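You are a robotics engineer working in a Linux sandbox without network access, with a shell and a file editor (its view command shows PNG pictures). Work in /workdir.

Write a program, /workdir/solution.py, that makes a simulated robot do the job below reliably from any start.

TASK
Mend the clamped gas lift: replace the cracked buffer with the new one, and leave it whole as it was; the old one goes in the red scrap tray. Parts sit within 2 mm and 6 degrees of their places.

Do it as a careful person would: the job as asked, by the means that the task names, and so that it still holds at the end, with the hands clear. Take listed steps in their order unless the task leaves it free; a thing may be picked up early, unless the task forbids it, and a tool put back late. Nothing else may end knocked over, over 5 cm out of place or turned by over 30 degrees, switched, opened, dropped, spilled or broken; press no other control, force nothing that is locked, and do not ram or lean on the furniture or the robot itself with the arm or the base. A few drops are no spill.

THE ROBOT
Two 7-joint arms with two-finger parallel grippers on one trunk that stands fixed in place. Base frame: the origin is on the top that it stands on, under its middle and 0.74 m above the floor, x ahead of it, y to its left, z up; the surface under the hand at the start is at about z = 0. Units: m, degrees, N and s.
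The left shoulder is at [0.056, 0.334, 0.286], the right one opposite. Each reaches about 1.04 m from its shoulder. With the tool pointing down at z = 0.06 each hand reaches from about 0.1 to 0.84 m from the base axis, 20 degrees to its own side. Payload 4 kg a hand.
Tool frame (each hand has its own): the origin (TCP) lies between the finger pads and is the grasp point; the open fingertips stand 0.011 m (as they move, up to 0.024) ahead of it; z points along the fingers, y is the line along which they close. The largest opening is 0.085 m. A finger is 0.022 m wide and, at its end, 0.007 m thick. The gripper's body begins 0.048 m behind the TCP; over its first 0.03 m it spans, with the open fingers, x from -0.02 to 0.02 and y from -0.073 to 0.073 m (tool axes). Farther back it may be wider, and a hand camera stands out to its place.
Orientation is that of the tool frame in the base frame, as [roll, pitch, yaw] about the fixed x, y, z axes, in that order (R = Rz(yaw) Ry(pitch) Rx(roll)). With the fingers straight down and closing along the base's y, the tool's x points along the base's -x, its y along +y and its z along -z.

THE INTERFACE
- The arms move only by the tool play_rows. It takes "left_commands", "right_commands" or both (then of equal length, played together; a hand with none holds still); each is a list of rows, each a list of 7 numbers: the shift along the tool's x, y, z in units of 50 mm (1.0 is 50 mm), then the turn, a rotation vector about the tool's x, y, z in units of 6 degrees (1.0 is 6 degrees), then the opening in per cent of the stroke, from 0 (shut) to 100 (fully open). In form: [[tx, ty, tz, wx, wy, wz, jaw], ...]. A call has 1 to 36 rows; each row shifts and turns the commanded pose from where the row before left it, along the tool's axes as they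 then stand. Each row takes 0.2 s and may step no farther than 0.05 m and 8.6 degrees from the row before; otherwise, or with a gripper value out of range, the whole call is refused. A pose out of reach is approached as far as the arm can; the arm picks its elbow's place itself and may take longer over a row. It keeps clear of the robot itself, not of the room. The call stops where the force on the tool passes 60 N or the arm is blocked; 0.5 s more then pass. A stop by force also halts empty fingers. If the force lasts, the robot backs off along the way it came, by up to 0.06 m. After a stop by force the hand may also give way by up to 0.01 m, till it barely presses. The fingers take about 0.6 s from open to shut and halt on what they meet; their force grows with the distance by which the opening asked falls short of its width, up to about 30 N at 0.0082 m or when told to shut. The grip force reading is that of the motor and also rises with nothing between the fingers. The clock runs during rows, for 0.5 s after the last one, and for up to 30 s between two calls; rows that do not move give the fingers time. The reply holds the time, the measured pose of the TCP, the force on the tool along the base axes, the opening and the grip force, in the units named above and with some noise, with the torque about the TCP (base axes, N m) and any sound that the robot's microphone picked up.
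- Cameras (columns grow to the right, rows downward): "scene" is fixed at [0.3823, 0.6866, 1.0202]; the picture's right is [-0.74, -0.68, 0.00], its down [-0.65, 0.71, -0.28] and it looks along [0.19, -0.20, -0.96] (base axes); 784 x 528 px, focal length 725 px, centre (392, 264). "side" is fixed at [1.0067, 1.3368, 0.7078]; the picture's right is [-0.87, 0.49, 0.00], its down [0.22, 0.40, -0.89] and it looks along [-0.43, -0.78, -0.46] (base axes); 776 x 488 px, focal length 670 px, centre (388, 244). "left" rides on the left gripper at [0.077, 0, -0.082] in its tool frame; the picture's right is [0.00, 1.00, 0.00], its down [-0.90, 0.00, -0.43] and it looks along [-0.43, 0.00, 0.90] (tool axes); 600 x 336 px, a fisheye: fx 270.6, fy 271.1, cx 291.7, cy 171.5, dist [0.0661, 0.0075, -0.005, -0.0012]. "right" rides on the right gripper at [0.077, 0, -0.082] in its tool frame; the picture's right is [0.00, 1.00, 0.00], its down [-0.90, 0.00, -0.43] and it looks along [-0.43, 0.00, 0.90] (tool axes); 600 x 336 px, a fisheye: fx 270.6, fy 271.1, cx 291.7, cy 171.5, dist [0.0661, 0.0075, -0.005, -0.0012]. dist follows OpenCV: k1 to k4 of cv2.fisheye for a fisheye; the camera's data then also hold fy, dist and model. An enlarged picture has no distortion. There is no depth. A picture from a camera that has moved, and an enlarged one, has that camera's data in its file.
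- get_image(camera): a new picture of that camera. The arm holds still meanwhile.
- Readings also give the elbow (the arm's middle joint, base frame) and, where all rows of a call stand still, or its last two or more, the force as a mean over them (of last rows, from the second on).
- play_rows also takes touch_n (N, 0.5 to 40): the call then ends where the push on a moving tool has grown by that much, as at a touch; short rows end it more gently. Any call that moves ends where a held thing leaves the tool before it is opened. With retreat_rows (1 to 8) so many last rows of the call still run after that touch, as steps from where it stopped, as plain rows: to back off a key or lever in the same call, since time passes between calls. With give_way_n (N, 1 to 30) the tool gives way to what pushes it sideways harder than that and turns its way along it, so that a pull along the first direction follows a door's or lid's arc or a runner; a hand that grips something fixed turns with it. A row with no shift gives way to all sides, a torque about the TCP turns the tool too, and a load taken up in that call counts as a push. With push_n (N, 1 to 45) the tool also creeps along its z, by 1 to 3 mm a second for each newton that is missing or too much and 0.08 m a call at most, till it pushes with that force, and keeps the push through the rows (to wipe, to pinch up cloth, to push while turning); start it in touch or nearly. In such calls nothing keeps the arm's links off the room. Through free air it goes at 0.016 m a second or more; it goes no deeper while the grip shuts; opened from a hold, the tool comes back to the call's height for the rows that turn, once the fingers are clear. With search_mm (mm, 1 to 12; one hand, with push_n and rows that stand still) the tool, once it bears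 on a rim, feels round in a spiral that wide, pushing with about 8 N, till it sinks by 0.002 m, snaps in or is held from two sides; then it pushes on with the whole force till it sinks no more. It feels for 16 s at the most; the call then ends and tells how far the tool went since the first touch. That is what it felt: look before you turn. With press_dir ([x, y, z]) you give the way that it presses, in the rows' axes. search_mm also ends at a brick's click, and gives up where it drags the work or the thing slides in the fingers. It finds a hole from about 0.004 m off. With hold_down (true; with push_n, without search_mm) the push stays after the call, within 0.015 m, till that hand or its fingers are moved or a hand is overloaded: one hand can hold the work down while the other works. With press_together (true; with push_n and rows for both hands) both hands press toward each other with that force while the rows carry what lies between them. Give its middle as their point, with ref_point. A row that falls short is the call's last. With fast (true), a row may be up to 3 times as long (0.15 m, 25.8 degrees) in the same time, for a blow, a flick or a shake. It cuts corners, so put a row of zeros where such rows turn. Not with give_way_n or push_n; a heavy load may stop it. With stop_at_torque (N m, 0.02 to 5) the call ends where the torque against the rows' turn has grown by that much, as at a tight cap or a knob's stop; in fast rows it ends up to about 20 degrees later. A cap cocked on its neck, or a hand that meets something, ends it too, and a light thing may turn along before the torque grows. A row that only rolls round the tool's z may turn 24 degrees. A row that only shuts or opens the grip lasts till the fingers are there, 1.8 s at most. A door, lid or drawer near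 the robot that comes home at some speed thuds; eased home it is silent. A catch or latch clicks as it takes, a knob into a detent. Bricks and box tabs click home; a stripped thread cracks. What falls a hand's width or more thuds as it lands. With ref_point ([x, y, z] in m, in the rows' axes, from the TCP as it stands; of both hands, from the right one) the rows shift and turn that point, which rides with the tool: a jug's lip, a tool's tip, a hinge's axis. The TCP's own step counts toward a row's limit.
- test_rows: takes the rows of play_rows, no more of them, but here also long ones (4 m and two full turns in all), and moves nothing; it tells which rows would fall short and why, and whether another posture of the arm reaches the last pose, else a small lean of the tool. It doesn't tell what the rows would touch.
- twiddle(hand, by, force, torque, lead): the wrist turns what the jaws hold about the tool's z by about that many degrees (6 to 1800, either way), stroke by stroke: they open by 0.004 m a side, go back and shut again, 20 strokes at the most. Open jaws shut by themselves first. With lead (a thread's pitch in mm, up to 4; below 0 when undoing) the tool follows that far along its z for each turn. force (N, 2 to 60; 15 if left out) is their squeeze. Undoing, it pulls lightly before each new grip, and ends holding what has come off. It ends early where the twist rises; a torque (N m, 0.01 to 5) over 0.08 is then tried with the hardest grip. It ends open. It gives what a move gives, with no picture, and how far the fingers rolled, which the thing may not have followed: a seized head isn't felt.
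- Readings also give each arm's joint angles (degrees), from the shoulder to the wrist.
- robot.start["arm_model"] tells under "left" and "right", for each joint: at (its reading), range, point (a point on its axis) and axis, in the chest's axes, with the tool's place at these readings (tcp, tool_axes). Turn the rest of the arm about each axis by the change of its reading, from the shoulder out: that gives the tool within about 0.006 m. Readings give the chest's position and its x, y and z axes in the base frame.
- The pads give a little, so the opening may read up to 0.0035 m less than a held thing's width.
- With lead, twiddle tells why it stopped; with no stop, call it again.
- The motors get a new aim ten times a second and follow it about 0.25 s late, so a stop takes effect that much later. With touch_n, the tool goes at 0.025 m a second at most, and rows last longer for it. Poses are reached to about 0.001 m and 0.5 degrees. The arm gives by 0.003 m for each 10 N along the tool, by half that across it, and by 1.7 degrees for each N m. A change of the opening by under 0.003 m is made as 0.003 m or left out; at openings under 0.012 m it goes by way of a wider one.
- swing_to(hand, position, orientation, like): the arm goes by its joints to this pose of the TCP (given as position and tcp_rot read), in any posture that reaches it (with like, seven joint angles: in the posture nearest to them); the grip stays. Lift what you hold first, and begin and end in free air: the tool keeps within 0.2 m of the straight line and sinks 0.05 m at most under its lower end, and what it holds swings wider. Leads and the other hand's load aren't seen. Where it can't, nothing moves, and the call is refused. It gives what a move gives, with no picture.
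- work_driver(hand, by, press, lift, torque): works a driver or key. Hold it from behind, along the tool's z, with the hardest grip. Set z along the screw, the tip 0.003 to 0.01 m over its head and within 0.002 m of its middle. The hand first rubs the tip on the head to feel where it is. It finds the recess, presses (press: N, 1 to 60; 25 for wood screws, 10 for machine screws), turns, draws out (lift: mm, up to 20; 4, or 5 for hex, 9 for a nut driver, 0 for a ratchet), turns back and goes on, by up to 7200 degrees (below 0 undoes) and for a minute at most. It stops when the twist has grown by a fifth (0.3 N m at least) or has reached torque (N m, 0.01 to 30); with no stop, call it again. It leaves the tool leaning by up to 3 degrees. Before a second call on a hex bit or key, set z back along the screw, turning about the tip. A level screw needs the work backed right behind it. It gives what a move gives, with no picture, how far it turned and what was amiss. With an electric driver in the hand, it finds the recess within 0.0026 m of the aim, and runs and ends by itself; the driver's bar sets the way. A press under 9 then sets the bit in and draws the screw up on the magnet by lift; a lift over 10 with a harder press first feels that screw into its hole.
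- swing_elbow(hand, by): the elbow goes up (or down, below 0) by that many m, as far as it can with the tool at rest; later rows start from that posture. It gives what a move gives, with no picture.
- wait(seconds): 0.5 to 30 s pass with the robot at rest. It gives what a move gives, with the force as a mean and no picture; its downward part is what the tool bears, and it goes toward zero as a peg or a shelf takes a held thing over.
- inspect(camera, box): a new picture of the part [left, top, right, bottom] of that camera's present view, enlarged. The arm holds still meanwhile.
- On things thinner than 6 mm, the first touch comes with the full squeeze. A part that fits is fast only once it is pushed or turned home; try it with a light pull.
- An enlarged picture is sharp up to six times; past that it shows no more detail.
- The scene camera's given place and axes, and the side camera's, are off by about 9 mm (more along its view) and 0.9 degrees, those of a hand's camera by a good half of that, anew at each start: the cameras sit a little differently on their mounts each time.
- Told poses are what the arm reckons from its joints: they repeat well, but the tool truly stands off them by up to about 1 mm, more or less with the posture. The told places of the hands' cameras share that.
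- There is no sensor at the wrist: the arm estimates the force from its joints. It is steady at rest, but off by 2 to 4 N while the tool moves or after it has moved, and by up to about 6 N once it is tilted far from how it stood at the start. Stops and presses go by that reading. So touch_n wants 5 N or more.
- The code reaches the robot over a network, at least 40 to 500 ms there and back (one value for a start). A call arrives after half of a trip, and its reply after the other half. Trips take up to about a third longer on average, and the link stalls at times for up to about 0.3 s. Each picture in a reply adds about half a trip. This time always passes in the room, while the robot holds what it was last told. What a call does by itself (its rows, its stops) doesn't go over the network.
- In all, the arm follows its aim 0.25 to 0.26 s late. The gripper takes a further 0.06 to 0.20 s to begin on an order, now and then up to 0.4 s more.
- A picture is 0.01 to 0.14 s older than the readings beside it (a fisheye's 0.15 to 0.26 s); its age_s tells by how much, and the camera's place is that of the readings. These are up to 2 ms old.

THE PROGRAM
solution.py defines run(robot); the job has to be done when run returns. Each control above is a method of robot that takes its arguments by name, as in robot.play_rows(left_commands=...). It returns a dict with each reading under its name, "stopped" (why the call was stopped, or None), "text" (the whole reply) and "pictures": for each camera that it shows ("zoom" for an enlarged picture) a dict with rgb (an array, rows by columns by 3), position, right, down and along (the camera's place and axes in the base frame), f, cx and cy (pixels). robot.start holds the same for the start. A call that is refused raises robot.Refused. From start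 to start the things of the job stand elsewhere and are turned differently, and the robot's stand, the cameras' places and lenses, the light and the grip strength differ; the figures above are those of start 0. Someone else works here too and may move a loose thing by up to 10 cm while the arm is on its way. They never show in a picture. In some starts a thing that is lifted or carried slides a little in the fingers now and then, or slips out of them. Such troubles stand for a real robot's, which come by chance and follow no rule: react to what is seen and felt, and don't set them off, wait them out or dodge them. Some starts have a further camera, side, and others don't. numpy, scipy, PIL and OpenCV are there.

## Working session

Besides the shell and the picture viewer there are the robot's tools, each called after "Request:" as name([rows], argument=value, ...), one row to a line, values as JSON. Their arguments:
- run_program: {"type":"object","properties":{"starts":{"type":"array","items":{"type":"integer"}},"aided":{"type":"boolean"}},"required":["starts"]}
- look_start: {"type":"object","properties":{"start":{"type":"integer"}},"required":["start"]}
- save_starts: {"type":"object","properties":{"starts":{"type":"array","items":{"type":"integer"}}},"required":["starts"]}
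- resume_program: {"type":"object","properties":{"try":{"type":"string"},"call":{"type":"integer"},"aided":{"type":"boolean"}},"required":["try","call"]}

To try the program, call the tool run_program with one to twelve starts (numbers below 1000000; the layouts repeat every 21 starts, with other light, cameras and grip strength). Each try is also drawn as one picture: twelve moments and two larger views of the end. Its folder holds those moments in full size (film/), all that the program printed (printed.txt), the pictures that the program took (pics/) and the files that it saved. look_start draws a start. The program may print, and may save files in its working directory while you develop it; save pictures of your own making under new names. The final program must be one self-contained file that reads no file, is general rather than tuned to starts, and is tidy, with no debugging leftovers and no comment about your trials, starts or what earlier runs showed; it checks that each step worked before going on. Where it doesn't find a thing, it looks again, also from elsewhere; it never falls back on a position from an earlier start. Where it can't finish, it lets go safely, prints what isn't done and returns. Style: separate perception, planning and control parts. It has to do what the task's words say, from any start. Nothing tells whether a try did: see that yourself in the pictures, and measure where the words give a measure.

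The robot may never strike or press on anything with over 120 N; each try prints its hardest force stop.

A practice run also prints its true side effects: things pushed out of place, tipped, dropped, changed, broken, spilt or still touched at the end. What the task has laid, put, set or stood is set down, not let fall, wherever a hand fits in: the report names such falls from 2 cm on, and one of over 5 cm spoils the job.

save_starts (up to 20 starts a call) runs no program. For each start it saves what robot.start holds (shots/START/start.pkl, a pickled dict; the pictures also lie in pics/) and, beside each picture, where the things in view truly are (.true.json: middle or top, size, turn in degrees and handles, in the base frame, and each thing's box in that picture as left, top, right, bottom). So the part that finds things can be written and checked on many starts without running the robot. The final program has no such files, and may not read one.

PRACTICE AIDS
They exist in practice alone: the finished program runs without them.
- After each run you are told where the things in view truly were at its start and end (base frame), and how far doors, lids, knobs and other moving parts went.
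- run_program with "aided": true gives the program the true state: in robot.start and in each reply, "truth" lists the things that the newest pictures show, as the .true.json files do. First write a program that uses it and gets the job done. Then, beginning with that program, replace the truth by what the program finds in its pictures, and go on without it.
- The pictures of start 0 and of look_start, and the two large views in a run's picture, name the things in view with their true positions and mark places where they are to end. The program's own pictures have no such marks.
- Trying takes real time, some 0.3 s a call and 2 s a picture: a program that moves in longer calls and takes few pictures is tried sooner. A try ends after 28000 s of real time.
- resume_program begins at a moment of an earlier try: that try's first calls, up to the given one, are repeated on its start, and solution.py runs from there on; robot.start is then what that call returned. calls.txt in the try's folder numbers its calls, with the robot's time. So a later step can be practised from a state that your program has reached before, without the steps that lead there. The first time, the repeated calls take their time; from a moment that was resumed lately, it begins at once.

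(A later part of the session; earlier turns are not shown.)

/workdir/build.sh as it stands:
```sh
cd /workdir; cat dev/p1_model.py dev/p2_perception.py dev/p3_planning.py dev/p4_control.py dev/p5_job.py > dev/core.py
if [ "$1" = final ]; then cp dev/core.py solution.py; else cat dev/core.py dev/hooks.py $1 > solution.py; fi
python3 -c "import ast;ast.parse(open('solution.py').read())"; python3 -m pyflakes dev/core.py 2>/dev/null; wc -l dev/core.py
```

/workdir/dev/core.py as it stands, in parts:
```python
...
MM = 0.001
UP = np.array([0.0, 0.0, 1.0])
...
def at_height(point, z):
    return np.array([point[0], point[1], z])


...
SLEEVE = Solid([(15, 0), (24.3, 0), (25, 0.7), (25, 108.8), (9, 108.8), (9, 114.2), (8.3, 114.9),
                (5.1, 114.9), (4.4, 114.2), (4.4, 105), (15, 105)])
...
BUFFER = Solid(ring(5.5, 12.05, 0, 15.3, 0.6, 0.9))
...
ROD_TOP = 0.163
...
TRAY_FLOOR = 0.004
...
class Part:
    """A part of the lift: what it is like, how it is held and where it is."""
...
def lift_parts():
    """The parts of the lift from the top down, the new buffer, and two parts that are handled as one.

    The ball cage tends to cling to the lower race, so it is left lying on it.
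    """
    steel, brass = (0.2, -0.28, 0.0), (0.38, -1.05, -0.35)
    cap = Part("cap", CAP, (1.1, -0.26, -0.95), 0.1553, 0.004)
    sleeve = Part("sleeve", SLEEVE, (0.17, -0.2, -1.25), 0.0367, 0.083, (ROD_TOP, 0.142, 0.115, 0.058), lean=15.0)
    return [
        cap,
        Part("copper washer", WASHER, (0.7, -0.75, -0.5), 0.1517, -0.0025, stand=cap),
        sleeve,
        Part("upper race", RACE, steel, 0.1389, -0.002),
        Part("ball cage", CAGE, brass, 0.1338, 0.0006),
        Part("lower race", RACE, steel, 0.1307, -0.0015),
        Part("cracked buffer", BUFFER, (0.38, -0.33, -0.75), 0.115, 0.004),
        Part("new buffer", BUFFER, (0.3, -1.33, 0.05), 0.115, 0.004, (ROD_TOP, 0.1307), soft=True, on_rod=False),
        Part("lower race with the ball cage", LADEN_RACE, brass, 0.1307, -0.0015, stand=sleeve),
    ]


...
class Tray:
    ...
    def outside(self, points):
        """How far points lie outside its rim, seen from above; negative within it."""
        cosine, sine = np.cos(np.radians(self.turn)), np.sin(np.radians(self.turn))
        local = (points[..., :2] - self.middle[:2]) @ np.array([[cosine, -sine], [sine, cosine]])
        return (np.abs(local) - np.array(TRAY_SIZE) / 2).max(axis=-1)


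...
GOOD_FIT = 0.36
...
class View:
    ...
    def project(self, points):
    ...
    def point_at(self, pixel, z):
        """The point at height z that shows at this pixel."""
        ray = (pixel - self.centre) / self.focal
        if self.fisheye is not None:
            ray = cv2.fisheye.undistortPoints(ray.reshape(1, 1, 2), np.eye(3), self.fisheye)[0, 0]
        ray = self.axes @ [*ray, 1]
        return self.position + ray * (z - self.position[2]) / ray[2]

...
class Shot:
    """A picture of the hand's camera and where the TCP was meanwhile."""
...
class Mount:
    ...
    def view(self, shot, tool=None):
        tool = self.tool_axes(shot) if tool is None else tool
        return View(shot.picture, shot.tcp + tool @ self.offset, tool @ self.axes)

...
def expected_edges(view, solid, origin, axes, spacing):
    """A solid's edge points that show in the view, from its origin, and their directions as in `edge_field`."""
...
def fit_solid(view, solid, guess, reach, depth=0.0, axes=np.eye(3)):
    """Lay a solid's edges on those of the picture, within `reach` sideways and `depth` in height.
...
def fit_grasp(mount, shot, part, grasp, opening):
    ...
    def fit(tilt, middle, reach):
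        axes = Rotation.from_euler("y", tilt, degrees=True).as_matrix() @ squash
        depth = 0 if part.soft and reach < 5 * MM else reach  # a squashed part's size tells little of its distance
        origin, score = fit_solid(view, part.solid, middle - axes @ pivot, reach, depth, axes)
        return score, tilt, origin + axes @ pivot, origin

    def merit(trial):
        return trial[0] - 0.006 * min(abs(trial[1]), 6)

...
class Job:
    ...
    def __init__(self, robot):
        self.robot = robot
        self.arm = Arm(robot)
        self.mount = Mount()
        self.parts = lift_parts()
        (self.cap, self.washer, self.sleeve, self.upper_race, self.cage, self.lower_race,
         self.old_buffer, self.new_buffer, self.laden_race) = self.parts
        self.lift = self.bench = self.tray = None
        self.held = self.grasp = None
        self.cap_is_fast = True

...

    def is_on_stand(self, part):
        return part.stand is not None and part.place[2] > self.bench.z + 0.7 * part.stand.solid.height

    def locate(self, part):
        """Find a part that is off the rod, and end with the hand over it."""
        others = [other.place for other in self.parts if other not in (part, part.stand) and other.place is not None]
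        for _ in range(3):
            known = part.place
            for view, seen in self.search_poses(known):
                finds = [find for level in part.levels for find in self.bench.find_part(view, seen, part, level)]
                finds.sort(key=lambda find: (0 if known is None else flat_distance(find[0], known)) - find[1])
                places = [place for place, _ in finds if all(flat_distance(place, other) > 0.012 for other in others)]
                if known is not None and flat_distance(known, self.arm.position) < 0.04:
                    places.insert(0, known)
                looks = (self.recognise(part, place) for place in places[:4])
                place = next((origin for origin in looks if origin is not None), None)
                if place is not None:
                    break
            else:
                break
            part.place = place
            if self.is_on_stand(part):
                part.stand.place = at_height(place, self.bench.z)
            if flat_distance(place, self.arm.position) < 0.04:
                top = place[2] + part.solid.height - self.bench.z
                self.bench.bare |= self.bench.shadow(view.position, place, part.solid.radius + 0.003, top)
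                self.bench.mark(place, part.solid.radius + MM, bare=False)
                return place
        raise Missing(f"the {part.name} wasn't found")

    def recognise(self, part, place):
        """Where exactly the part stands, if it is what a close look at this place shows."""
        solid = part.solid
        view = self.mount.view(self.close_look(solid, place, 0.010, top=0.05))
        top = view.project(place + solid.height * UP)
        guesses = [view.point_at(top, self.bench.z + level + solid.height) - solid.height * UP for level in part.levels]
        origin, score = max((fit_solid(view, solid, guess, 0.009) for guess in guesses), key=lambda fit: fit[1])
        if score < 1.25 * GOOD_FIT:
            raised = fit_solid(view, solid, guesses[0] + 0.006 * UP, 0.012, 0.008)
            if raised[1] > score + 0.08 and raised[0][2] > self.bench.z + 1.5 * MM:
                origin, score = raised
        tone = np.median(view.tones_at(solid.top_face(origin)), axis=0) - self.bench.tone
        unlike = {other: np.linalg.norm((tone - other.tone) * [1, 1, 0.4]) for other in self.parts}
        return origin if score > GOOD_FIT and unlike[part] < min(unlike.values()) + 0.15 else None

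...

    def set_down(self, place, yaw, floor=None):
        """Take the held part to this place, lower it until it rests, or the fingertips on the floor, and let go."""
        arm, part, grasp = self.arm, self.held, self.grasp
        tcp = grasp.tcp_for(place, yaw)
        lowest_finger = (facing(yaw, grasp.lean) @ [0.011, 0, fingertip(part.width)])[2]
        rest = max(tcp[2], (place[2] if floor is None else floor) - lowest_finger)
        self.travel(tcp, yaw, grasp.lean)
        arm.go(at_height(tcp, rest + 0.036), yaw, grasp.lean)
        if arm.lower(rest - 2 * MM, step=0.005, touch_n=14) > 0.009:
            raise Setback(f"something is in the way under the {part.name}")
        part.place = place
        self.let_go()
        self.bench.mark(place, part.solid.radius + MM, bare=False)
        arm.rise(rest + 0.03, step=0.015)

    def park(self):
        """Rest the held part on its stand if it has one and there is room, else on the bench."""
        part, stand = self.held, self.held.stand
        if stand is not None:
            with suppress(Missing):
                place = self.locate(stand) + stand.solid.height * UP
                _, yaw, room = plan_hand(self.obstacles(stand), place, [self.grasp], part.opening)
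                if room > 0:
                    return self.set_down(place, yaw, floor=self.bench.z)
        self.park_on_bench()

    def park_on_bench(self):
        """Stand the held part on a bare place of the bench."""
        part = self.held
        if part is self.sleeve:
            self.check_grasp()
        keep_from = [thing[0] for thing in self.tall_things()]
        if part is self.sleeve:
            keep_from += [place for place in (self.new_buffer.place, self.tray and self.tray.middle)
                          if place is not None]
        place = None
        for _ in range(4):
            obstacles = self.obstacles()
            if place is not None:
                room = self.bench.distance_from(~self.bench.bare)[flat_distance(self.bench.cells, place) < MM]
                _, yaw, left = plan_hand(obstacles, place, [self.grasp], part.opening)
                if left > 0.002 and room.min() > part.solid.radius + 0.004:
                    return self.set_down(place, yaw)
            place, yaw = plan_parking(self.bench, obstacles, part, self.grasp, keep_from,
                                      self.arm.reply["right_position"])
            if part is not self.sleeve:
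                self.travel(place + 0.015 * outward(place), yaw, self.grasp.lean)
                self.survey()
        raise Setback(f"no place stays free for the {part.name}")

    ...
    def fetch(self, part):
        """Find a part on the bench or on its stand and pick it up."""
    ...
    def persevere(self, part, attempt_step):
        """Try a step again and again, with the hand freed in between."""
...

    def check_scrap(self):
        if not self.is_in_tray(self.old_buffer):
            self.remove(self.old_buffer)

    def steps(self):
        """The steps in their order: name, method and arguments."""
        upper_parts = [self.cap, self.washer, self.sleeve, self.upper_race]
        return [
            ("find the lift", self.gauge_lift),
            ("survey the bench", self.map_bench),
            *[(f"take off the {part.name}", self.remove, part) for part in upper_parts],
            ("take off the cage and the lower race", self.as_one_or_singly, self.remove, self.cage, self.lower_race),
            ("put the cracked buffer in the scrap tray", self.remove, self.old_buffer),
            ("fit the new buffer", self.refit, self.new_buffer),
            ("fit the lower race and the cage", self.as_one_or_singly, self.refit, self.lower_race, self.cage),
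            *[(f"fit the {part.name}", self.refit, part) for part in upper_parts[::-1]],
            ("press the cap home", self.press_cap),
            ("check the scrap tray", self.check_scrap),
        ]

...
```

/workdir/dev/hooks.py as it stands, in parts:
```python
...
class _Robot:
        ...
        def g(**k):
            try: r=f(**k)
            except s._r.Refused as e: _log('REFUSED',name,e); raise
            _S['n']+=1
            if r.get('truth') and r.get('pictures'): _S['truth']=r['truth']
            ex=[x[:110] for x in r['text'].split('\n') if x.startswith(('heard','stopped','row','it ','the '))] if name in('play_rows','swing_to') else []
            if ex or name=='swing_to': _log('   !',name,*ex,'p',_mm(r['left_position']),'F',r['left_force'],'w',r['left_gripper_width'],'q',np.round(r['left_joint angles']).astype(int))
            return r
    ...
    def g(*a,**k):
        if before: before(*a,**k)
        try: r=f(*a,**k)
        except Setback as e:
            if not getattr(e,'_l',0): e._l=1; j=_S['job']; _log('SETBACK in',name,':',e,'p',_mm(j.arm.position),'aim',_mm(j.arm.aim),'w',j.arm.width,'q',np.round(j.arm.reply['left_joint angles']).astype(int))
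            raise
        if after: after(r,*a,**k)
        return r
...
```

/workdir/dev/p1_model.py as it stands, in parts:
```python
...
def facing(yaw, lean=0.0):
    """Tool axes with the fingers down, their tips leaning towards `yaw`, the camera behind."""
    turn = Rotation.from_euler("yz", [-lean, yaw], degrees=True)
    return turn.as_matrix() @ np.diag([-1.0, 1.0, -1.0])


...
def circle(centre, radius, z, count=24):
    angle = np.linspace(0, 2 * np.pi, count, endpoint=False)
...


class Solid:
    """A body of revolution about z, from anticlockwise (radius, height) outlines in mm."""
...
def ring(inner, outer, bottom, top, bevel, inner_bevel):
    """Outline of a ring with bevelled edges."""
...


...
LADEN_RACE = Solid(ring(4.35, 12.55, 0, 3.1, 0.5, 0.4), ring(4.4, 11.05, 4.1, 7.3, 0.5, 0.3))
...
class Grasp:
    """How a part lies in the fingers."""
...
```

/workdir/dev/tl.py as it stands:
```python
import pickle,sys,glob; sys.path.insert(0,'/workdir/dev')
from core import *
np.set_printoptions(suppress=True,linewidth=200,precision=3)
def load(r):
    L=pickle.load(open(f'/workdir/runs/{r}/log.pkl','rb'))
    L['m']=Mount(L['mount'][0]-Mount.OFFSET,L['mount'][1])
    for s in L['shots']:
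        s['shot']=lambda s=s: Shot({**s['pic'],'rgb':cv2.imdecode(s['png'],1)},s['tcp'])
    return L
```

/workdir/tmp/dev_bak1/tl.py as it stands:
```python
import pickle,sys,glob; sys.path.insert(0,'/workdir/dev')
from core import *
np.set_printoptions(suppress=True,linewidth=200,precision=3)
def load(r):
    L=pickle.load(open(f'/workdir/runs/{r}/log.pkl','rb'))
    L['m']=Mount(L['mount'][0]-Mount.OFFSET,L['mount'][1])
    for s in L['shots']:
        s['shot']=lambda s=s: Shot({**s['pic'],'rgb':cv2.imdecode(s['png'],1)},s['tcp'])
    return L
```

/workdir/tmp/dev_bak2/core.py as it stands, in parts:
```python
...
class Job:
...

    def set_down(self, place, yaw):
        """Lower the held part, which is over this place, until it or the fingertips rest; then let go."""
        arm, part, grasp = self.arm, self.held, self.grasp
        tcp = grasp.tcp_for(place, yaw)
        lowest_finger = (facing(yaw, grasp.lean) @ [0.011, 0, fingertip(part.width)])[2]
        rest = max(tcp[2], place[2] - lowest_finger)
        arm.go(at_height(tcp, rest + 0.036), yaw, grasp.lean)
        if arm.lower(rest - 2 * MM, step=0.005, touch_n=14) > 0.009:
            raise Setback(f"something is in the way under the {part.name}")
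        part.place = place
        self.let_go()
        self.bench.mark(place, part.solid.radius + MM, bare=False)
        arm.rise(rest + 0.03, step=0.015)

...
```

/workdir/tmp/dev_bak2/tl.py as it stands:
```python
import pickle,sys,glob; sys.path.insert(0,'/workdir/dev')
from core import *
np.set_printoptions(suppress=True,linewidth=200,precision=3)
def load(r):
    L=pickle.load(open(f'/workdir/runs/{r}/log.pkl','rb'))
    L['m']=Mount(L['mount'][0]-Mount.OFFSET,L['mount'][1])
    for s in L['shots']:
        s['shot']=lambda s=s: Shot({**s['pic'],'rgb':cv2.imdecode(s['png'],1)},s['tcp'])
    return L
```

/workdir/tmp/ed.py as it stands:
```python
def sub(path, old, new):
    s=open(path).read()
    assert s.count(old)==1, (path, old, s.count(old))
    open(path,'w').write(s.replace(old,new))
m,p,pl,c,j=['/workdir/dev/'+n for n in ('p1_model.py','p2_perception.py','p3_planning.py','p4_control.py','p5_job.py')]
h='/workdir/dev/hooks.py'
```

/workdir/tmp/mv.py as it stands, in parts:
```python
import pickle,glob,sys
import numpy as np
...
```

View /workdir/runs/048_start6/film.png

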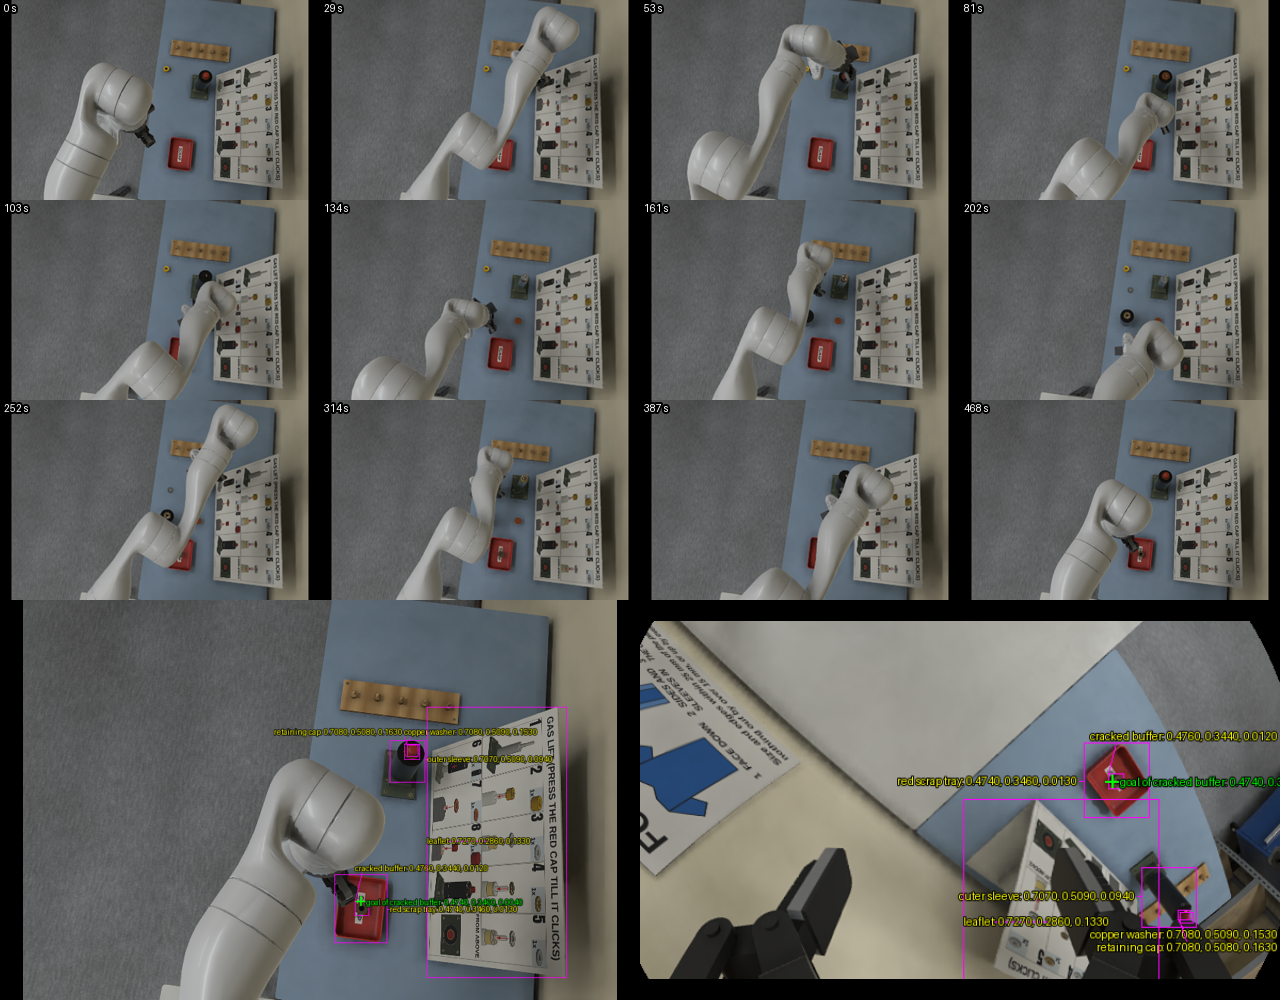

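```bash
cd /workdir; cat > tmp/t1.py <<'E'
import sys; sys.path.insert(0,'/workdir/dev')
from tl import *
ims=[]
for r in sorted(glob.glob('/workdir/runs/048_*')):
    r=r.split('/')[-1]; L=load(r)
    for s in L['shots']:
        if s['held'] and 'with' in s['held'] and 'check_grasp' in s['why']:
            sh=s['shot'](); g=Grasp(*s['grasp']); tool=facing(0,0); v=L['m'].view(Shot(sh.picture,np.zeros(3)),tool)
            o=tool@g.origin; out=[]
            for name,S in (('pair',LADEN_RACE),('cage',Solid(ring(4.4,11.05,4.1,7.3,.5,.3))),('c2',Solid(ring(4.35,12.55,0,3.1,.5,.4),ring(4.4,11.0,4.4,7.0,.4,.3))),('c3',Solid(ring(4.35,12.5,0,3.1,.4,.4),ring(4.4,10.9,4.1,7.3,.4,.3)))):
                for d in (0,0.002):
                    f,sc=fit_solid(v,S,o,0.002,d); out.append(f"{name} {((tool.T@(f-o))*1000).round(1)} {sc:.2f}")
            print(r,' | '.join(out))
            f,sc=fit_solid(v,LADEN_RACE,o,0.002,0)
            im=v.rgb.copy(); im0=im.copy()
            P,_=expected_edges(v,LADEN_RACE,f,np.eye(3),0.001)
            for q in v.project(f+P): cv2.circle(im,(int(round(q[0])),int(round(q[1]))),1,(0,255,0),-1)
            h,w=im.shape[:2]; ims.append(np.vstack([x[h//5:4*h//5,w//5:4*w//5] for x in (im0,im)]))
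cv2.imwrite('/workdir/tmp/a.png',cv2.cvtColor(np.hstack([cv2.resize(i,(400,800)) for i in ims[:4]]),cv2.COLOR_RGB2BGR))
E
python3 tmp/t1.py
```

```text
048_start15 pair [-0.2 -0.6  0. ] 0.57 | pair [-0.8 -0.6  0.9] 0.58 | cage [-0.2 -0.6  0. ] 0.71 | cage [-0.7 -0.6  0.7] 0.74 | c2 [-0.3 -0.6  0. ] 0.55 | c2 [-0.4 -0.6  0.2] 0.55 | c3 [-0.1 -0.6  0. ] 0.55 | c3 [-0.  -0.7 -0.1] 0.55
048_start16 pair [ 0.6 -0.3  0. ] 0.60 | pair [ 0.  -0.3  0.7] 0.62 | cage [ 0.6 -0.3  0. ] 0.74 | cage [ 0.3 -0.4  0.5] 0.75 | c2 [ 0.4 -0.3  0. ] 0.60 | c2 [ 0.3 -0.3  0.3] 0.60 | c3 [ 0.6 -0.3  0. ] 0.55 | c3 [-0.2 -0.2  0.9] 0.56
048_start18 pair [-0.3 -0.2  0. ] 0.57 | pair [-0.3 -0.2  0. ] 0.57 | cage [-0.2 -0.2  0. ] 0.74 | cage [-0.2 -0.2  0. ] 0.74 | c2 [-0.5 -0.   0. ] 0.57 | c2 [-0.6 -0.   0.1] 0.57 | c3 [-0.3 -0.2  0. ] 0.53 | c3 [ 0.1 -0.2 -0.5] 0.54
048_start5 pair [-0.6  0.2  0. ] 0.69 | pair [-0.5  0.2 -0.2] 0.70 | cage [-0.6  0.2  0. ] 0.74 | cage [-0.3  0.2 -0.4] 0.74 | c2 [-0.7  0.2  0. ] 0.60 | c2 [-0.2  0.2 -0.7] 0.63 | c3 [-0.6  0.2  0. ] 0.60 | c3 [-0.3  0.3 -0.5] 0.62
048_start6 pair [ 0.6 -0.5  0. ] 0.55 | pair [ 0.1 -0.5  0.8] 0.57 | cage [ 0.7 -0.4  0. ] 0.73 | cage [ 0.2 -0.5  0.7] 0.76 | c2 [ 0.4 -0.3  0. ] 0.55 | c2 [-0.3 -0.3  0.9] 0.58 | c3 [ 0.8 -0.5  0. ] 0.54 | c3 [ 1.  -0.4 -0.3] 0.54
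048_start7 pair [-0.1  0.4  0. ] 0.60 | pair [-0.9  0.4  1. ] 0.65 | cage [0.  0.5 0. ] 0.71 | cage [-0.7  0.5  0.9] 0.75 | c2 [-0.2  0.4  0. ] 0.60 | c2 [-0.6  0.3  0.6] 0.61 | c3 [0.  0.5 0. ] 0.57 | c3 [-0.8  0.3  0.9] 0.60
```

View /workdir/tmp/a.png

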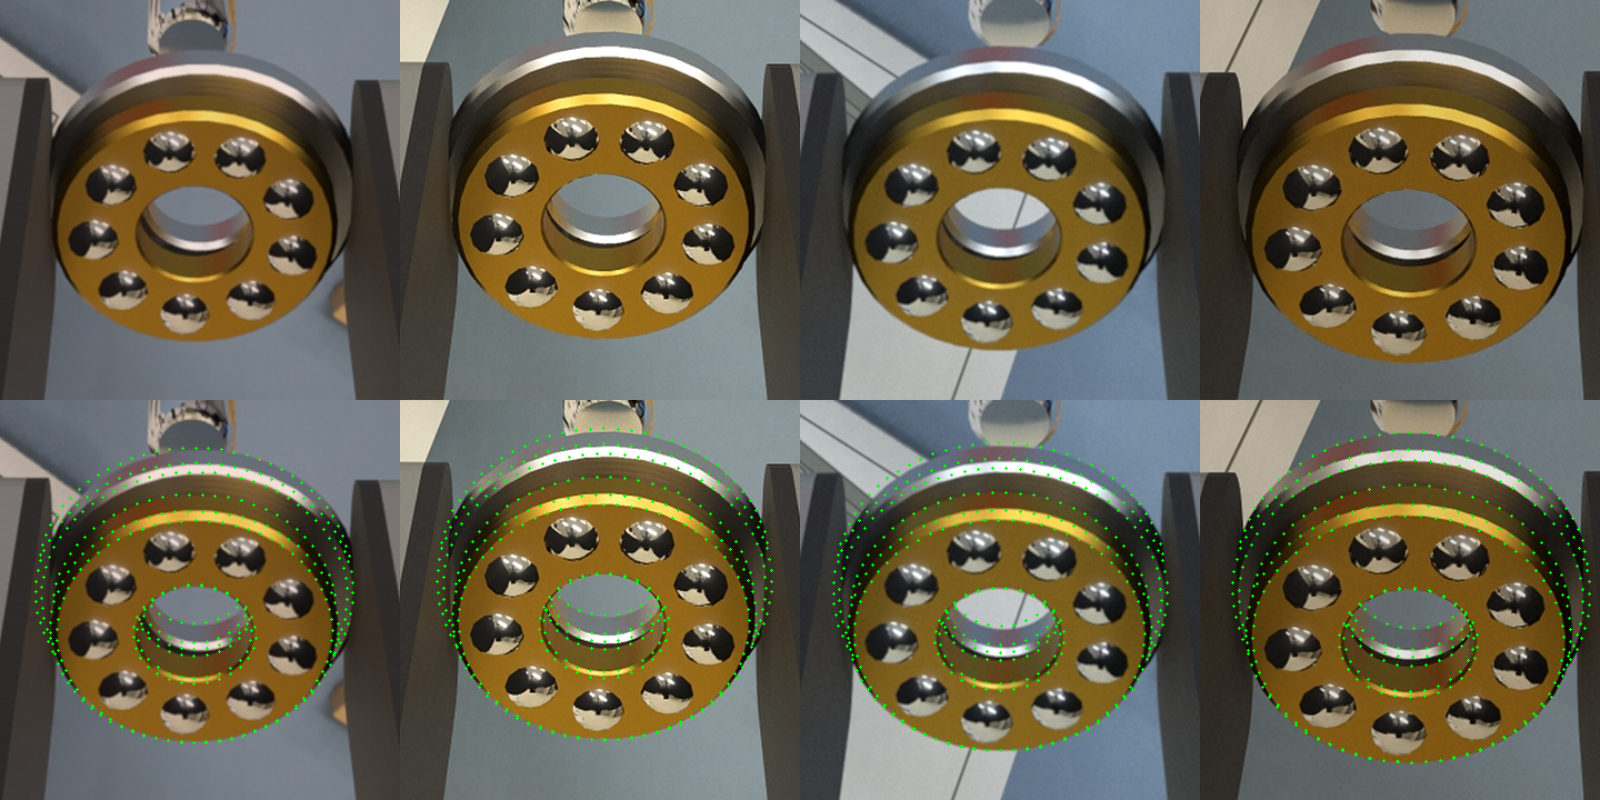

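```bash
cd /workdir/tmp; cat > e3.py <<'E'
from ed import *
sub(p,"        return trial[0] - 0.006 * min(abs(trial[1]), 6)","        return trial[0] - (0.015 if part.thin else 0.006) * min(abs(trial[1]), 6)")
sub(m,'''    sleeve = Part("sleeve", SLEEVE, (0.17, -0.2, -1.25), 0.0367, 0.083, (ROD_TOP, 0.142, 0.115, 0.058), lean=15.0)
''','''    sleeve = Part("sleeve", SLEEVE, (0.17, -0.2, -1.25), 0.0367, 0.083, (ROD_TOP, 0.142, 0.115, 0.058), lean=15.0)
    new_buffer = Part("new buffer", BUFFER, (0.3, -1.33, 0.05), 0.115, 0.004, (ROD_TOP, 0.1307),
                      soft=True, on_rod=False)
''')
sub(m,"-0.0025, stand=cap)","-0.0025, stand=new_buffer)")
sub(m,"0.1389, -0.002),","0.1389, -0.002, stand=cap),")
sub(m,'''        Part("new buffer", BUFFER, (0.3, -1.33, 0.05), 0.115, 0.004, (ROD_TOP, 0.1307), soft=True, on_rod=False),
''','''        new_buffer,
''')
sub(j,'''        top = view.project(place + solid.height * UP)
        guesses = [view.point_at(top, self.bench.z + level + solid.height) - solid.height * UP for level in part.levels]
        origin, score = max((fit_solid(view, solid, guess, 0.009) for guess in guesses), key=lambda fit: fit[1])
        if score < 1.25 * GOOD_FIT:
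            raised = fit_solid(view, solid, guesses[0] + 0.006 * UP, 0.012, 0.008)
            if raised[1] > score + 0.08 and raised[0][2] > self.bench.z + 1.5 * MM:
''','''        top = view.project(place + solid.height * UP)
        guesses = [view.point_at(top, self.bench.z + level + solid.height) for level in part.levels]
        guesses = [at_height(guess, self.floor_at(guess) + level) for guess, level in zip(guesses, part.levels)]
        origin, score = max((fit_solid(view, solid, guess, 0.009) for guess in guesses), key=lambda fit: fit[1])
        if score < 1.25 * GOOD_FIT:
            raised = fit_solid(view, solid, guesses[0] + 0.006 * UP, 0.012, 0.008)
            if raised[1] > score + 0.08 and raised[0][2] > guesses[0][2] + 1.5 * MM:
''')
sub(j,'''    def is_on_stand(self, part):
        return part.stand is not None and part.place[2] > self.bench.z + 0.7 * part.stand.solid.height
''','''    def floor_at(self, place):
        """The height of what a part would stand on there: the bench or the tray's floor."""
        in_tray = self.tray is not None and self.tray.outside(place) < 0
        return self.bench.z + (TRAY_FLOOR if in_tray else 0.0)

    def is_on_stand(self, part):
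        return part.stand is not None and part.place[2] > self.floor_at(part.place) + 0.7 * part.stand.solid.height
''')
sub(j,"part.stand.place = at_height(place, self.bench.z)","part.stand.place = at_height(place, self.floor_at(place))")
sub(j,"    def set_down(self, place, yaw, floor=None):","    def set_down(self, place, yaw):")
sub(j,"(place[2] if floor is None else floor) - lowest_finger","self.floor_at(place) - lowest_finger")
sub(j,"self.set_down(place, yaw, floor=self.bench.z)","self.set_down(place, yaw)")
sub(j,'''    def check_scrap(self):''','''    def free_new_buffer(self):
        """Move the washer from the new buffer onto the cracked one."""
        washer = self.washer

        def attempt_step(_):
            if washer.stand is self.new_buffer and self.is_on_stand(washer):
                self.fetch(washer)
                washer.stand = self.old_buffer
                self.park()

        self.persevere(washer, attempt_step)

    def check_scrap(self):''')
sub(j,'''            ("fit the new buffer",''','''            ("take the washer off the new buffer", self.free_new_buffer),
            ("fit the new buffer",''')
E
python3 e3.py; cd ..; sh build.sh; awk 'length>120' dev/core.py
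```

```text
1460 dev/core.py
```

Request:
run_program(starts=[0,2,3,5,6,7,15,17,18,19,13,16], aided=true)

```text
start 0: the program ran to its end; ended at 487 s after 300 calls; force stops 0; side effects: none; picture: runs/049_start0/film.png
truly, at the start (base frame, m): new buffer middle [0.555, 0.419, 0.008], turned 96.0 degrees; outer sleeve middle [0.708, 0.508, 0.094], turned -135.0 degrees; copper washer middle [0.708, 0.508, 0.153], turned -135.0 degrees; retaining cap middle [0.708, 0.508, 0.163], turned -135.0 degrees; scrap tray top [0.606, 0.536, 0.004], turned -151.0 degrees
truly, at the end (base frame, m): new buffer middle [0.708, 0.508, 0.123], turned 115.0 degrees; outer sleeve middle [0.708, 0.508, 0.094], turned -137.0 degrees; copper washer middle [0.708, 0.508, 0.153], turned -120.0 degrees; retaining cap middle [0.708, 0.508, 0.163], turned -121.0 degrees; cracked buffer middle [0.606, 0.537, 0.012], turned 170.0 degrees; scrap tray top [0.606, 0.537, 0.004], turned -151.0 degrees; red scrap tray middle [0.606, 0.537, 0.013], turned -151.0 degrees; leaflet middle [0.712, 0.251, 0.133], turned -137.0 degrees

start 2: the program ran to its end; ended at 490 s after 297 calls; force stops 0; side effects: none; picture: runs/049_start2/film.png
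truly, at the start (base frame, m): new buffer middle [0.615, 0.541, 0.008], turned 100.0 degrees; outer sleeve middle [0.708, 0.508, 0.094], turned -135.0 degrees; copper washer middle [0.708, 0.508, 0.153], turned -135.0 degrees; retaining cap middle [0.708, 0.508, 0.163], turned -135.0 degrees; scrap tray top [0.505, 0.464, 0.004], turned 50.0 degrees; red scrap tray middle [0.505, 0.464, 0.013], turned 50.0 degrees
truly, at the end (base frame, m): new buffer middle [0.708, 0.508, 0.123], turned 169.0 degrees; outer sleeve middle [0.707, 0.509, 0.094], turned -135.0 degrees; copper washer middle [0.708, 0.508, 0.153], turned 150.0 degrees; retaining cap middle [0.708, 0.508, 0.163], turned -120.0 degrees; cracked buffer middle [0.506, 0.462, 0.012], turned -149.0 degrees; scrap tray top [0.505, 0.464, 0.004], turned 50.0 degrees; red scrap tray middle [0.505, 0.464, 0.013], turned 50.0 degrees; leaflet middle [0.688, 0.262, 0.133], turned -132.0 degrees

start 3: the program ran to its end; ended at 510 s after 293 calls; force stops 0; side effects: none; picture: runs/049_start3/film.png
truly, at the start (base frame, m): new buffer middle [0.567, 0.5, 0.008], turned 52.0 degrees; outer sleeve middle [0.708, 0.508, 0.094], turned -135.0 degrees; copper washer middle [0.708, 0.508, 0.153], turned -135.0 degrees; retaining cap middle [0.708, 0.508, 0.163], turned -135.0 degrees; scrap tray top [0.475, 0.346, 0.004], turned -135.0 degrees; red scrap tray middle [0.475, 0.346, 0.013], turned -135.0 degrees; leaflet middle [0.715, 0.305, 0.133], turned -137.0 degrees
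truly, at the end (base frame, m): new buffer middle [0.708, 0.509, 0.123], turned 52.0 degrees; outer sleeve middle [0.707, 0.508, 0.094], turned -136.0 degrees; copper washer middle [0.708, 0.508, 0.153], turned -119.0 degrees; retaining cap middle [0.708, 0.508, 0.163], turned -135.0 degrees; cracked buffer middle [0.476, 0.344, 0.012], turned -148.0 degrees; scrap tray top [0.475, 0.346, 0.004], turned -135.0 degrees; red scrap tray middle [0.475, 0.346, 0.013], turned -135.0 degrees; leaflet middle [0.715, 0.305, 0.133], turned -137.0 degrees

start 5: the program ran to its end; ended at 558 s after 316 calls; force stops 0; side effects: none; picture: runs/049_start5/film.png
truly, at the start (base frame, m): new buffer middle [0.48, 0.482, 0.008], turned 168.0 degrees; outer sleeve middle [0.708, 0.508, 0.094], turned -135.0 degrees; copper washer middle [0.708, 0.508, 0.153], turned -135.0 degrees; retaining cap middle [0.708, 0.508, 0.163], turned -135.0 degrees; scrap tray top [0.582, 0.401, 0.004], turned -130.0 degrees; red scrap tray middle [0.582, 0.401, 0.013], turned -130.0 degrees
truly, at the end (base frame, m): new buffer middle [0.708, 0.509, 0.123], turned 29.0 degrees; bearing race middle [0.708, 0.508, 0.133], turned -132.0 degrees; ball cage middle [0.708, 0.508, 0.137], turned -132.0 degrees; bearing race middle [0.568, 0.535, 0.016], turned -114.0 degrees; outer sleeve middle [0.424, 0.296, 0.058], turned -156.0 degrees; copper washer middle [0.581, 0.398, 0.02], turned -144.0 degrees; retaining cap middle [0.569, 0.536, 0.007], turned 143.0 degrees; cracked buffer middle [0.582, 0.398, 0.012], turned -149.0 degrees; scrap tray top [0.582, 0.401, 0.004], turned -130.0 degrees; red scrap tray middle [0.582, 0.401, 0.013], turned -130.0 degrees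; leaflet middle [0.686, 0.275, 0.133], turned -135.0 degrees

start 6: the program ran to its end; ended at 369 s after 162 calls; force stops 0; side effects: none; picture: runs/049_start6/film.png
truly, at the start (base frame, m): new buffer middle [0.645, 0.654, 0.008], turned 101.0 degrees; outer sleeve middle [0.708, 0.508, 0.094], turned -135.0 degrees; copper washer middle [0.708, 0.508, 0.153], turned -135.0 degrees; retaining cap middle [0.708, 0.508, 0.163], turned -135.0 degrees; scrap tray top [0.474, 0.346, 0.004], turned -135.0 degrees; red scrap tray middle [0.474, 0.346, 0.013], turned -135.0 degrees
truly, at the end (base frame, m): new buffer middle [0.645, 0.654, 0.008], turned 101.0 degrees; bearing race middle [0.514, 0.482, 0.117], turned -132.0 degrees; ball cage middle [0.513, 0.481, 0.121], turned -132.0 degrees; bearing race middle [0.607, 0.405, 0.016], turned 150.0 degrees; outer sleeve middle [0.514, 0.481, 0.058], turned -132.0 degrees; copper washer middle [0.644, 0.655, 0.016], turned 13.0 degrees; retaining cap middle [0.608, 0.405, 0.007], turned -127.0 degrees; cracked buffer middle [0.476, 0.344, 0.012], turned -163.0 degrees; scrap tray top [0.474, 0.346, 0.004], turned -135.0 degrees; red scrap tray middle [0.474, 0.346, 0.013], turned -135.0 degrees; leaflet middle [0.727, 0.286, 0.133], turned -132.0 degrees

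start 7: the program ran to its end; ended at 415 s after 295 calls; force stops 0; side effects: none; picture: runs/049_start7/film.png
truly, at the start (base frame, m): new buffer middle [0.55, 0.52, 0.008], turned -170.0 degrees; outer sleeve middle [0.708, 0.508, 0.094], turned -135.0 degrees; copper washer middle [0.708, 0.508, 0.153], turned -135.0 degrees; retaining cap middle [0.708, 0.508, 0.163], turned -135.0 degrees; scrap tray top [0.475, 0.346, 0.004], turned -135.0 degrees; red scrap tray middle [0.475, 0.346, 0.013], turned -135.0 degrees
truly, at the end (base frame, m): new buffer middle [0.708, 0.508, 0.123], turned -174.0 degrees; outer sleeve middle [0.708, 0.508, 0.094], turned -135.0 degrees; copper washer middle [0.708, 0.508, 0.153], turned -135.0 degrees; retaining cap middle [0.708, 0.508, 0.163], turned -119.0 degrees; cracked buffer middle [0.476, 0.344, 0.012], turned -148.0 degrees; scrap tray top [0.474, 0.345, 0.004], turned -135.0 degrees; red scrap tray middle [0.474, 0.345, 0.013], turned -135.0 degrees; leaflet middle [0.701, 0.256, 0.133], turned -135.0 degrees

start 15: the program ran to its end; ended at 486 s after 299 calls; force stops 0; side effects: none; picture: runs/049_start15/film.png
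truly, at the start (base frame, m): new buffer middle [0.494, 0.481, 0.008], turned -172.0 degrees; outer sleeve middle [0.708, 0.508, 0.094], turned -135.0 degrees; copper washer middle [0.708, 0.508, 0.153], turned -135.0 degrees; retaining cap middle [0.708, 0.508, 0.163], turned -135.0 degrees; scrap tray top [0.581, 0.409, 0.004], turned -68.0 degrees
truly, at the end (base frame, m): new buffer middle [0.708, 0.508, 0.123], turned -166.0 degrees; bearing race middle [0.585, 0.413, 0.023], turned -111.0 degrees; ball cage middle [0.586, 0.415, 0.027], turned -101.0 degrees; bearing race middle [0.566, 0.534, 0.016], turned -128.0 degrees; outer sleeve middle [0.424, 0.296, 0.058], turned -156.0 degrees; copper washer middle [0.582, 0.409, 0.02], turned 85.0 degrees; retaining cap middle [0.567, 0.535, 0.007], turned 141.0 degrees; cracked buffer middle [0.582, 0.409, 0.011], turned 83.0 degrees; scrap tray top [0.582, 0.409, 0.004], turned -68.0 degrees; red scrap tray middle [0.582, 0.409, 0.013], turned -68.0 degrees; leaflet middle [0.73, 0.265, 0.133], turned -137.0 degrees

start 17: the program ran to its end; ended at 551 s after 333 calls; force stops 0; side effects: none; picture: runs/049_start17/film.png
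truly, at the start (base frame, m): new buffer middle [0.592, 0.596, 0.008], turned 101.0 degrees; outer sleeve middle [0.708, 0.508, 0.094], turned -135.0 degrees; copper washer middle [0.708, 0.508, 0.153], turned -135.0 degrees; retaining cap middle [0.708, 0.508, 0.163], turned -135.0 degrees; scrap tray top [0.594, 0.376, 0.004], turned -130.0 degrees
truly, at the end (base frame, m): new buffer middle [0.708, 0.509, 0.123], turned -164.0 degrees; outer sleeve middle [0.708, 0.508, 0.094], turned -136.0 degrees; copper washer middle [0.708, 0.509, 0.153], turned -120.0 degrees; retaining cap middle [0.708, 0.508, 0.163], turned 136.0 degrees; cracked buffer middle [0.594, 0.376, 0.012], turned -160.0 degrees; scrap tray top [0.594, 0.376, 0.004], turned -130.0 degrees; red scrap tray middle [0.594, 0.376, 0.013], turned -130.0 degrees; leaflet middle [0.756, 0.289, 0.133], turned -132.0 degrees

start 18: the program ran to its end; ended at 488 s after 308 calls; force stops 0; side effects: none; picture: runs/049_start18/film.png
truly, at the start (base frame, m): new buffer middle [0.661, 0.393, 0.008], turned -88.0 degrees; outer sleeve middle [0.708, 0.508, 0.094], turned -135.0 degrees; copper washer middle [0.708, 0.508, 0.153], turned -135.0 degrees; retaining cap middle [0.708, 0.508, 0.163], turned -135.0 degrees; scrap tray top [0.549, 0.509, 0.004], turned 153.0 degrees
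truly, at the end (base frame, m): new buffer middle [0.707, 0.508, 0.123], turned -48.0 degrees; outer sleeve middle [0.708, 0.508, 0.094], turned -135.0 degrees; copper washer middle [0.708, 0.509, 0.153], turned -151.0 degrees; retaining cap middle [0.708, 0.508, 0.163], turned -135.0 degrees; cracked buffer middle [0.551, 0.507, 0.012], turned 125.0 degrees; scrap tray top [0.549, 0.509, 0.004], turned 153.0 degrees; red scrap tray middle [0.549, 0.509, 0.013], turned 153.0 degrees; leaflet middle [0.76, 0.288, 0.133], turned -135.0 degrees

start 19: the program ran to its end; ended at 496 s after 296 calls; force stops 0; side effects: none; picture: runs/049_start19/film.png
truly, at the start (base frame, m): new buffer middle [0.571, 0.501, 0.008], turned 77.0 degrees; outer sleeve middle [0.708, 0.508, 0.094], turned -135.0 degrees; copper washer middle [0.708, 0.508, 0.153], turned -135.0 degrees; retaining cap middle [0.708, 0.508, 0.163], turned -135.0 degrees; scrap tray top [0.475, 0.346, 0.004], turned -135.0 degrees; red scrap tray middle [0.475, 0.346, 0.013], turned -135.0 degrees
truly, at the end (base frame, m): new buffer middle [0.708, 0.508, 0.123], turned 67.0 degrees; outer sleeve middle [0.708, 0.508, 0.094], turned -136.0 degrees; copper washer middle [0.708, 0.509, 0.153], turned -128.0 degrees; retaining cap middle [0.708, 0.508, 0.163], turned -121.0 degrees; cracked buffer middle [0.476, 0.342, 0.012], turned -149.0 degrees; scrap tray top [0.475, 0.346, 0.004], turned -135.0 degrees; red scrap tray middle [0.475, 0.346, 0.013], turned -135.0 degrees; leaflet middle [0.756, 0.281, 0.133], turned -134.0 degrees

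start 13: the program ran to its end; ended at 444 s after 297 calls; force stops 0; side effects: none; picture: runs/049_start13/film.png
truly, at the start (base frame, m): new buffer middle [0.544, 0.426, 0.008], turned -91.0 degrees; outer sleeve middle [0.708, 0.508, 0.094], turned -135.0 degrees; copper washer middle [0.708, 0.508, 0.153], turned -135.0 degrees; retaining cap middle [0.708, 0.508, 0.163], turned -135.0 degrees; scrap tray top [0.475, 0.346, 0.004], turned -135.0 degrees; red scrap tray middle [0.475, 0.346, 0.013], turned -135.0 degrees; leaflet middle [0.71, 0.249, 0.133], turned -131.0 degrees
truly, at the end (base frame, m): new buffer middle [0.708, 0.508, 0.123], turned 49.0 degrees; outer sleeve middle [0.709, 0.508, 0.094], turned -136.0 degrees; copper washer middle [0.708, 0.509, 0.153], turned -73.0 degrees; retaining cap middle [0.708, 0.508, 0.163], turned -121.0 degrees; cracked buffer middle [0.475, 0.344, 0.012], turned -148.0 degrees; scrap tray top [0.474, 0.346, 0.004], turned -135.0 degrees; red scrap tray middle [0.474, 0.346, 0.013], turned -135.0 degrees; leaflet middle [0.71, 0.249, 0.133], turned -131.0 degrees

start 16: the program ran to its end; ended at 541 s after 303 calls; force stops 0; side effects: none; picture: runs/049_start16/film.png
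truly, at the start (base frame, m): new buffer middle [0.615, 0.599, 0.008], turned -61.0 degrees; outer sleeve middle [0.673, 0.473, 0.094], turned -135.0 degrees; copper washer middle [0.673, 0.473, 0.153], turned -135.0 degrees; retaining cap middle [0.673, 0.473, 0.163], turned -135.0 degrees; scrap tray top [0.504, 0.351, 0.004], turned 63.0 degrees; leaflet middle [0.659, 0.225, 0.133], turned -130.0 degrees; red scrap tray middle [0.504, 0.351, 0.013], turned 63.0 degrees
truly, at the end (base frame, m): new buffer middle [0.673, 0.473, 0.123], turned -75.0 degrees; outer sleeve middle [0.673, 0.473, 0.094], turned -135.0 degrees; copper washer middle [0.672, 0.473, 0.153], turned -133.0 degrees; retaining cap middle [0.673, 0.473, 0.163], turned 134.0 degrees; cracked buffer middle [0.505, 0.348, 0.012], turned -146.0 degrees; scrap tray top [0.503, 0.35, 0.004], turned 63.0 degrees; red scrap tray middle [0.503, 0.35, 0.013], turned 63.0 degrees; leaflet middle [0.659, 0.225, 0.133], turned -130.0 degrees
```

```bash
cd /workdir; cat > ov.sh <<'E'
for r in runs/$1*; do echo $r; grep -E 'SETBACK|REFUS|False|calls|Stop|could|thud|> None|Trace|Error' $r/printed.txt | sed 's/ q \[.*//' | cut -c1-${2:-170} | head -${3:-14}; done
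E
sh ov.sh 049; python3 tmp/mv.py 049
```

```text
runs/049_start0
calls 300 pics 60 cpu 21 real 580
runs/049_start13
calls 297 pics 60 cpu 21 real 525
runs/049_start15
[179]    ! play_rows heard: thud stopped in row 7 (left hand): the held thing left the tool; the commanded pose is now the measured one p [613.5 436.6 206.7] F [0.3, -0.9
[179] SETBACK in move : it left the fingers p [613.5 436.6 206.7] aim [613.5 436.6 206.7] w 0.02
[183]   seen lower race with the ball cage [613.5 436.6   1.5] -> None [0.09, 0.11, 0.08] [0.98, -0.19, -1.09] | 712,693:0.31 750,729:0.30 / 668,615:0.33 698,503:0.33 652
[184]   seen lower race with the ball cage [698.4 504.  116.4] -> None [0.2, 0.21, 0.2] [0.31, -1.43, -0.01] | yaw -28 lean 0 room 12
[185]   seen lower race with the ball cage [648.4 508.  116.4] -> None [0.12, 0.1, 0.18] [0.02, -0.27, -0.58] | yaw -28 lean 0 room 12
[186]   seen lower race with the ball cage [652.4 600.  116.4] -> None [0.16, 0.13, 0.16] [0.31, -0.47, -0.12] | yaw -28 lean 0 room 12
[189]   seen lower race with the ball cage [668.4 518.  116.4] -> None [0.16, 0.12, 0.17] [0.02, -0.26, -0.46] | 712,693:0.32 748,729:0.31 808,597:0.29 / 688,635:0.33 668
[190]   seen lower race with the ball cage [668.4 616.  116.4] -> None [0.16, 0.14, 0.16] [0.31, -0.47, -0.17] | yaw -28 lean 0 room 12
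[191]   seen lower race with the ball cage [688.4 636.  116.4] -> None [0.16, 0.14, 0.23] [0.3, -0.47, -0.1] | yaw -28 lean 0 room 12
[192]   seen lower race with the ball cage [770.4 552.  116.4] -> None [0.2, 0.11, 0.24] [0.35, -0.52, -0.43] | yaw -28 lean 0 room 12
[195]   seen lower race with the ball cage [696.4 506.  116.4] -> None [0.23, 0.23, 0.23] [0.3, -1.44, 0.01] | 712,693:0.31 570,535:0.31 744,725:0.30 / 696,505:0.34 656,6
[196]   seen lower race with the ball cage [636.4 508.  116.4] -> None [0.14, 0.13, 0.21] [0.01, -0.27, -0.46] | yaw -28 lean 0 room 12
[197]   seen lower race with the ball cage [702.4 540.  116.4] -> None [0.17, 0.16, 0.17] [0.3, -0.47, -0.04] | yaw -28 lean 0 room 12
[198]   seen lower race with the ball cage [636.4 608.  116.4] -> None [0.16, 0.15, 0.17] [0.31, -0.47, -0.07] | yaw -28 lean 0 room 12
runs/049_start16
calls 303 pics 61 cpu 24 real 605
runs/049_start17
[127]   seen copper washer [591.7 596.8  15.6] -> None [0.28, 0.76] [0.29, -0.37, 0.3] | yaw -236 lean 0 room 12
[127] SETBACK in fetch : the copper washer isn't where it was p [592.1 596.7  70. ] aim [591.7 596.8  70. ] w 0.0374
[136]   seen copper washer [591.7 596.7  15.6] -> None [0.29, 0.75] [0.26, -0.38, 0.38] | yaw -236 lean 0 room 12
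[136] SETBACK in fetch : the copper washer isn't where it was p [591.2 596.9  69.8] aim [591.7 596.7  70. ] w 0.0374
[194] SETBACK in move : it left the fingers p [425.8 295.5 158.3] aim [425.8 295.5 158.3] w 0.0205
[199]   seen lower race with the ball cage [425.8 295.5   0.3] -> None [0.16, 0.17, 0.17] [0.13, -0.11, -1.68] | 578,556:0.29 / 426,296:0.34 580,550:0.28 490,460:0.28 598
calls 333 pics 70 cpu 25 real 616
runs/049_start18
[158]   ledge False -0.4 F [-2.4, -3.1, 5.9] settle 
calls 308 pics 61 cpu 21 real 572
runs/049_start19
calls 296 pics 60 cpu 21 real 572
runs/049_start2
calls 297 pics 60 cpu 22 real 567
runs/049_start3
calls 293 pics 60 cpu 21 real 608
runs/049_start5
[196] SETBACK in put_on : the upper race has turned in the fingers p [708.5 507.9 206.7] aim [708.2 508.1 207. ] w 0.0248
[218] SETBACK in put_on : the upper race has turned in the fingers p [708.1 508.2 206.4] aim [707.8 508.2 207. ] w 0.0244
[240] SETBACK in put_on : the upper race has turned in the fingers p [707.6 508.5 206.8] aim [707.4 508.2 207. ] w 0.0244
[262] SETBACK in put_on : the upper race has turned in the fingers p [708.3 508.  206.9] aim [707.9 508.2 207. ] w 0.0232
[284] SETBACK in put_on : the upper race has turned in the fingers p [708.5 507.5 206.7] aim [708.2 508.1 207. ] w 0.0232
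[306] SETBACK in put_on : the upper race has turned in the fingers p [709.  507.6 207.7] aim [708.4 508.1 207. ] w 0.0232
Stopped: upper race: the upper race has turned in the fingers. Not done: fit the upper race; fit the sleeve; fit the copper washer; fit the cap; press the cap home; check
calls 316 pics 74 cpu 41 real 670
runs/049_start6
[125]   seen copper washer [644.2 655.3  15.4] -> None [0.28, 0.79] [0.29, -0.36, 0.38] | yaw -218 lean 0 room 12
[125] SETBACK in fetch : the copper washer isn't where it was p [644.9 655.4  69. ] aim [644.2 655.3  69.8] w 0.0376
[132]   seen copper washer [644.1 655.1  15.4] -> None [0.29, 0.79] [0.28, -0.36, 0.38] | yaw -218 lean 0 room 12
[132] SETBACK in fetch : the copper washer isn't where it was p [644.4 655.3  69.3] aim [644.1 655.1  69.8] w 0.0376
[139]   seen copper washer [644.2 655.   15.4] -> None [0.29, 0.79] [0.29, -0.36, 0.43] | yaw -218 lean 0 room 12
[139] SETBACK in fetch : the copper washer isn't where it was p [643.9 654.6  69.2] aim [644.2 655.   69.8] w 0.0376
[146]   seen copper washer [644.5 654.9  15.4] -> None [0.29, 0.79] [0.28, -0.36, 0.37] | yaw -218 lean 0 room 12
[146] SETBACK in fetch : the copper washer isn't where it was p [644.6 654.5  69.9] aim [644.5 654.9  69.8] w 0.0376
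[153]   seen copper washer [644.1 655.   15.4] -> None [0.29, 0.79] [0.29, -0.36, 0.36] | yaw -218 lean 0 room 12
[153] SETBACK in fetch : the copper washer isn't where it was p [644.1 655.6  69.6] aim [644.1 655.   69.8] w 0.0376
[160]   seen copper washer [644.1 655.1  15.4] -> None [0.28, 0.79] [0.29, -0.36, 0.43] | yaw -218 lean 0 room 12
[160] SETBACK in fetch : the copper washer isn't where it was p [643.7 655.2  69.4] aim [644.1 655.1  69.8] w 0.0376
Stopped: copper washer: the copper washer isn't where it was. Not done: take the washer off the new buffer; fit the new buffer; fit the lower race and the cage; fit the u
calls 162 pics 41 cpu 16 real 381
runs/049_start7
calls 295 pics 60 cpu 21 real 506
049_start0 []
049_start13 []
049_start15 []
049_start16 []
049_start17 []
049_start18 []
049_start19 []
049_start2 []
049_start3 []
049_start5 []
049_start6 []
049_start7 []
```

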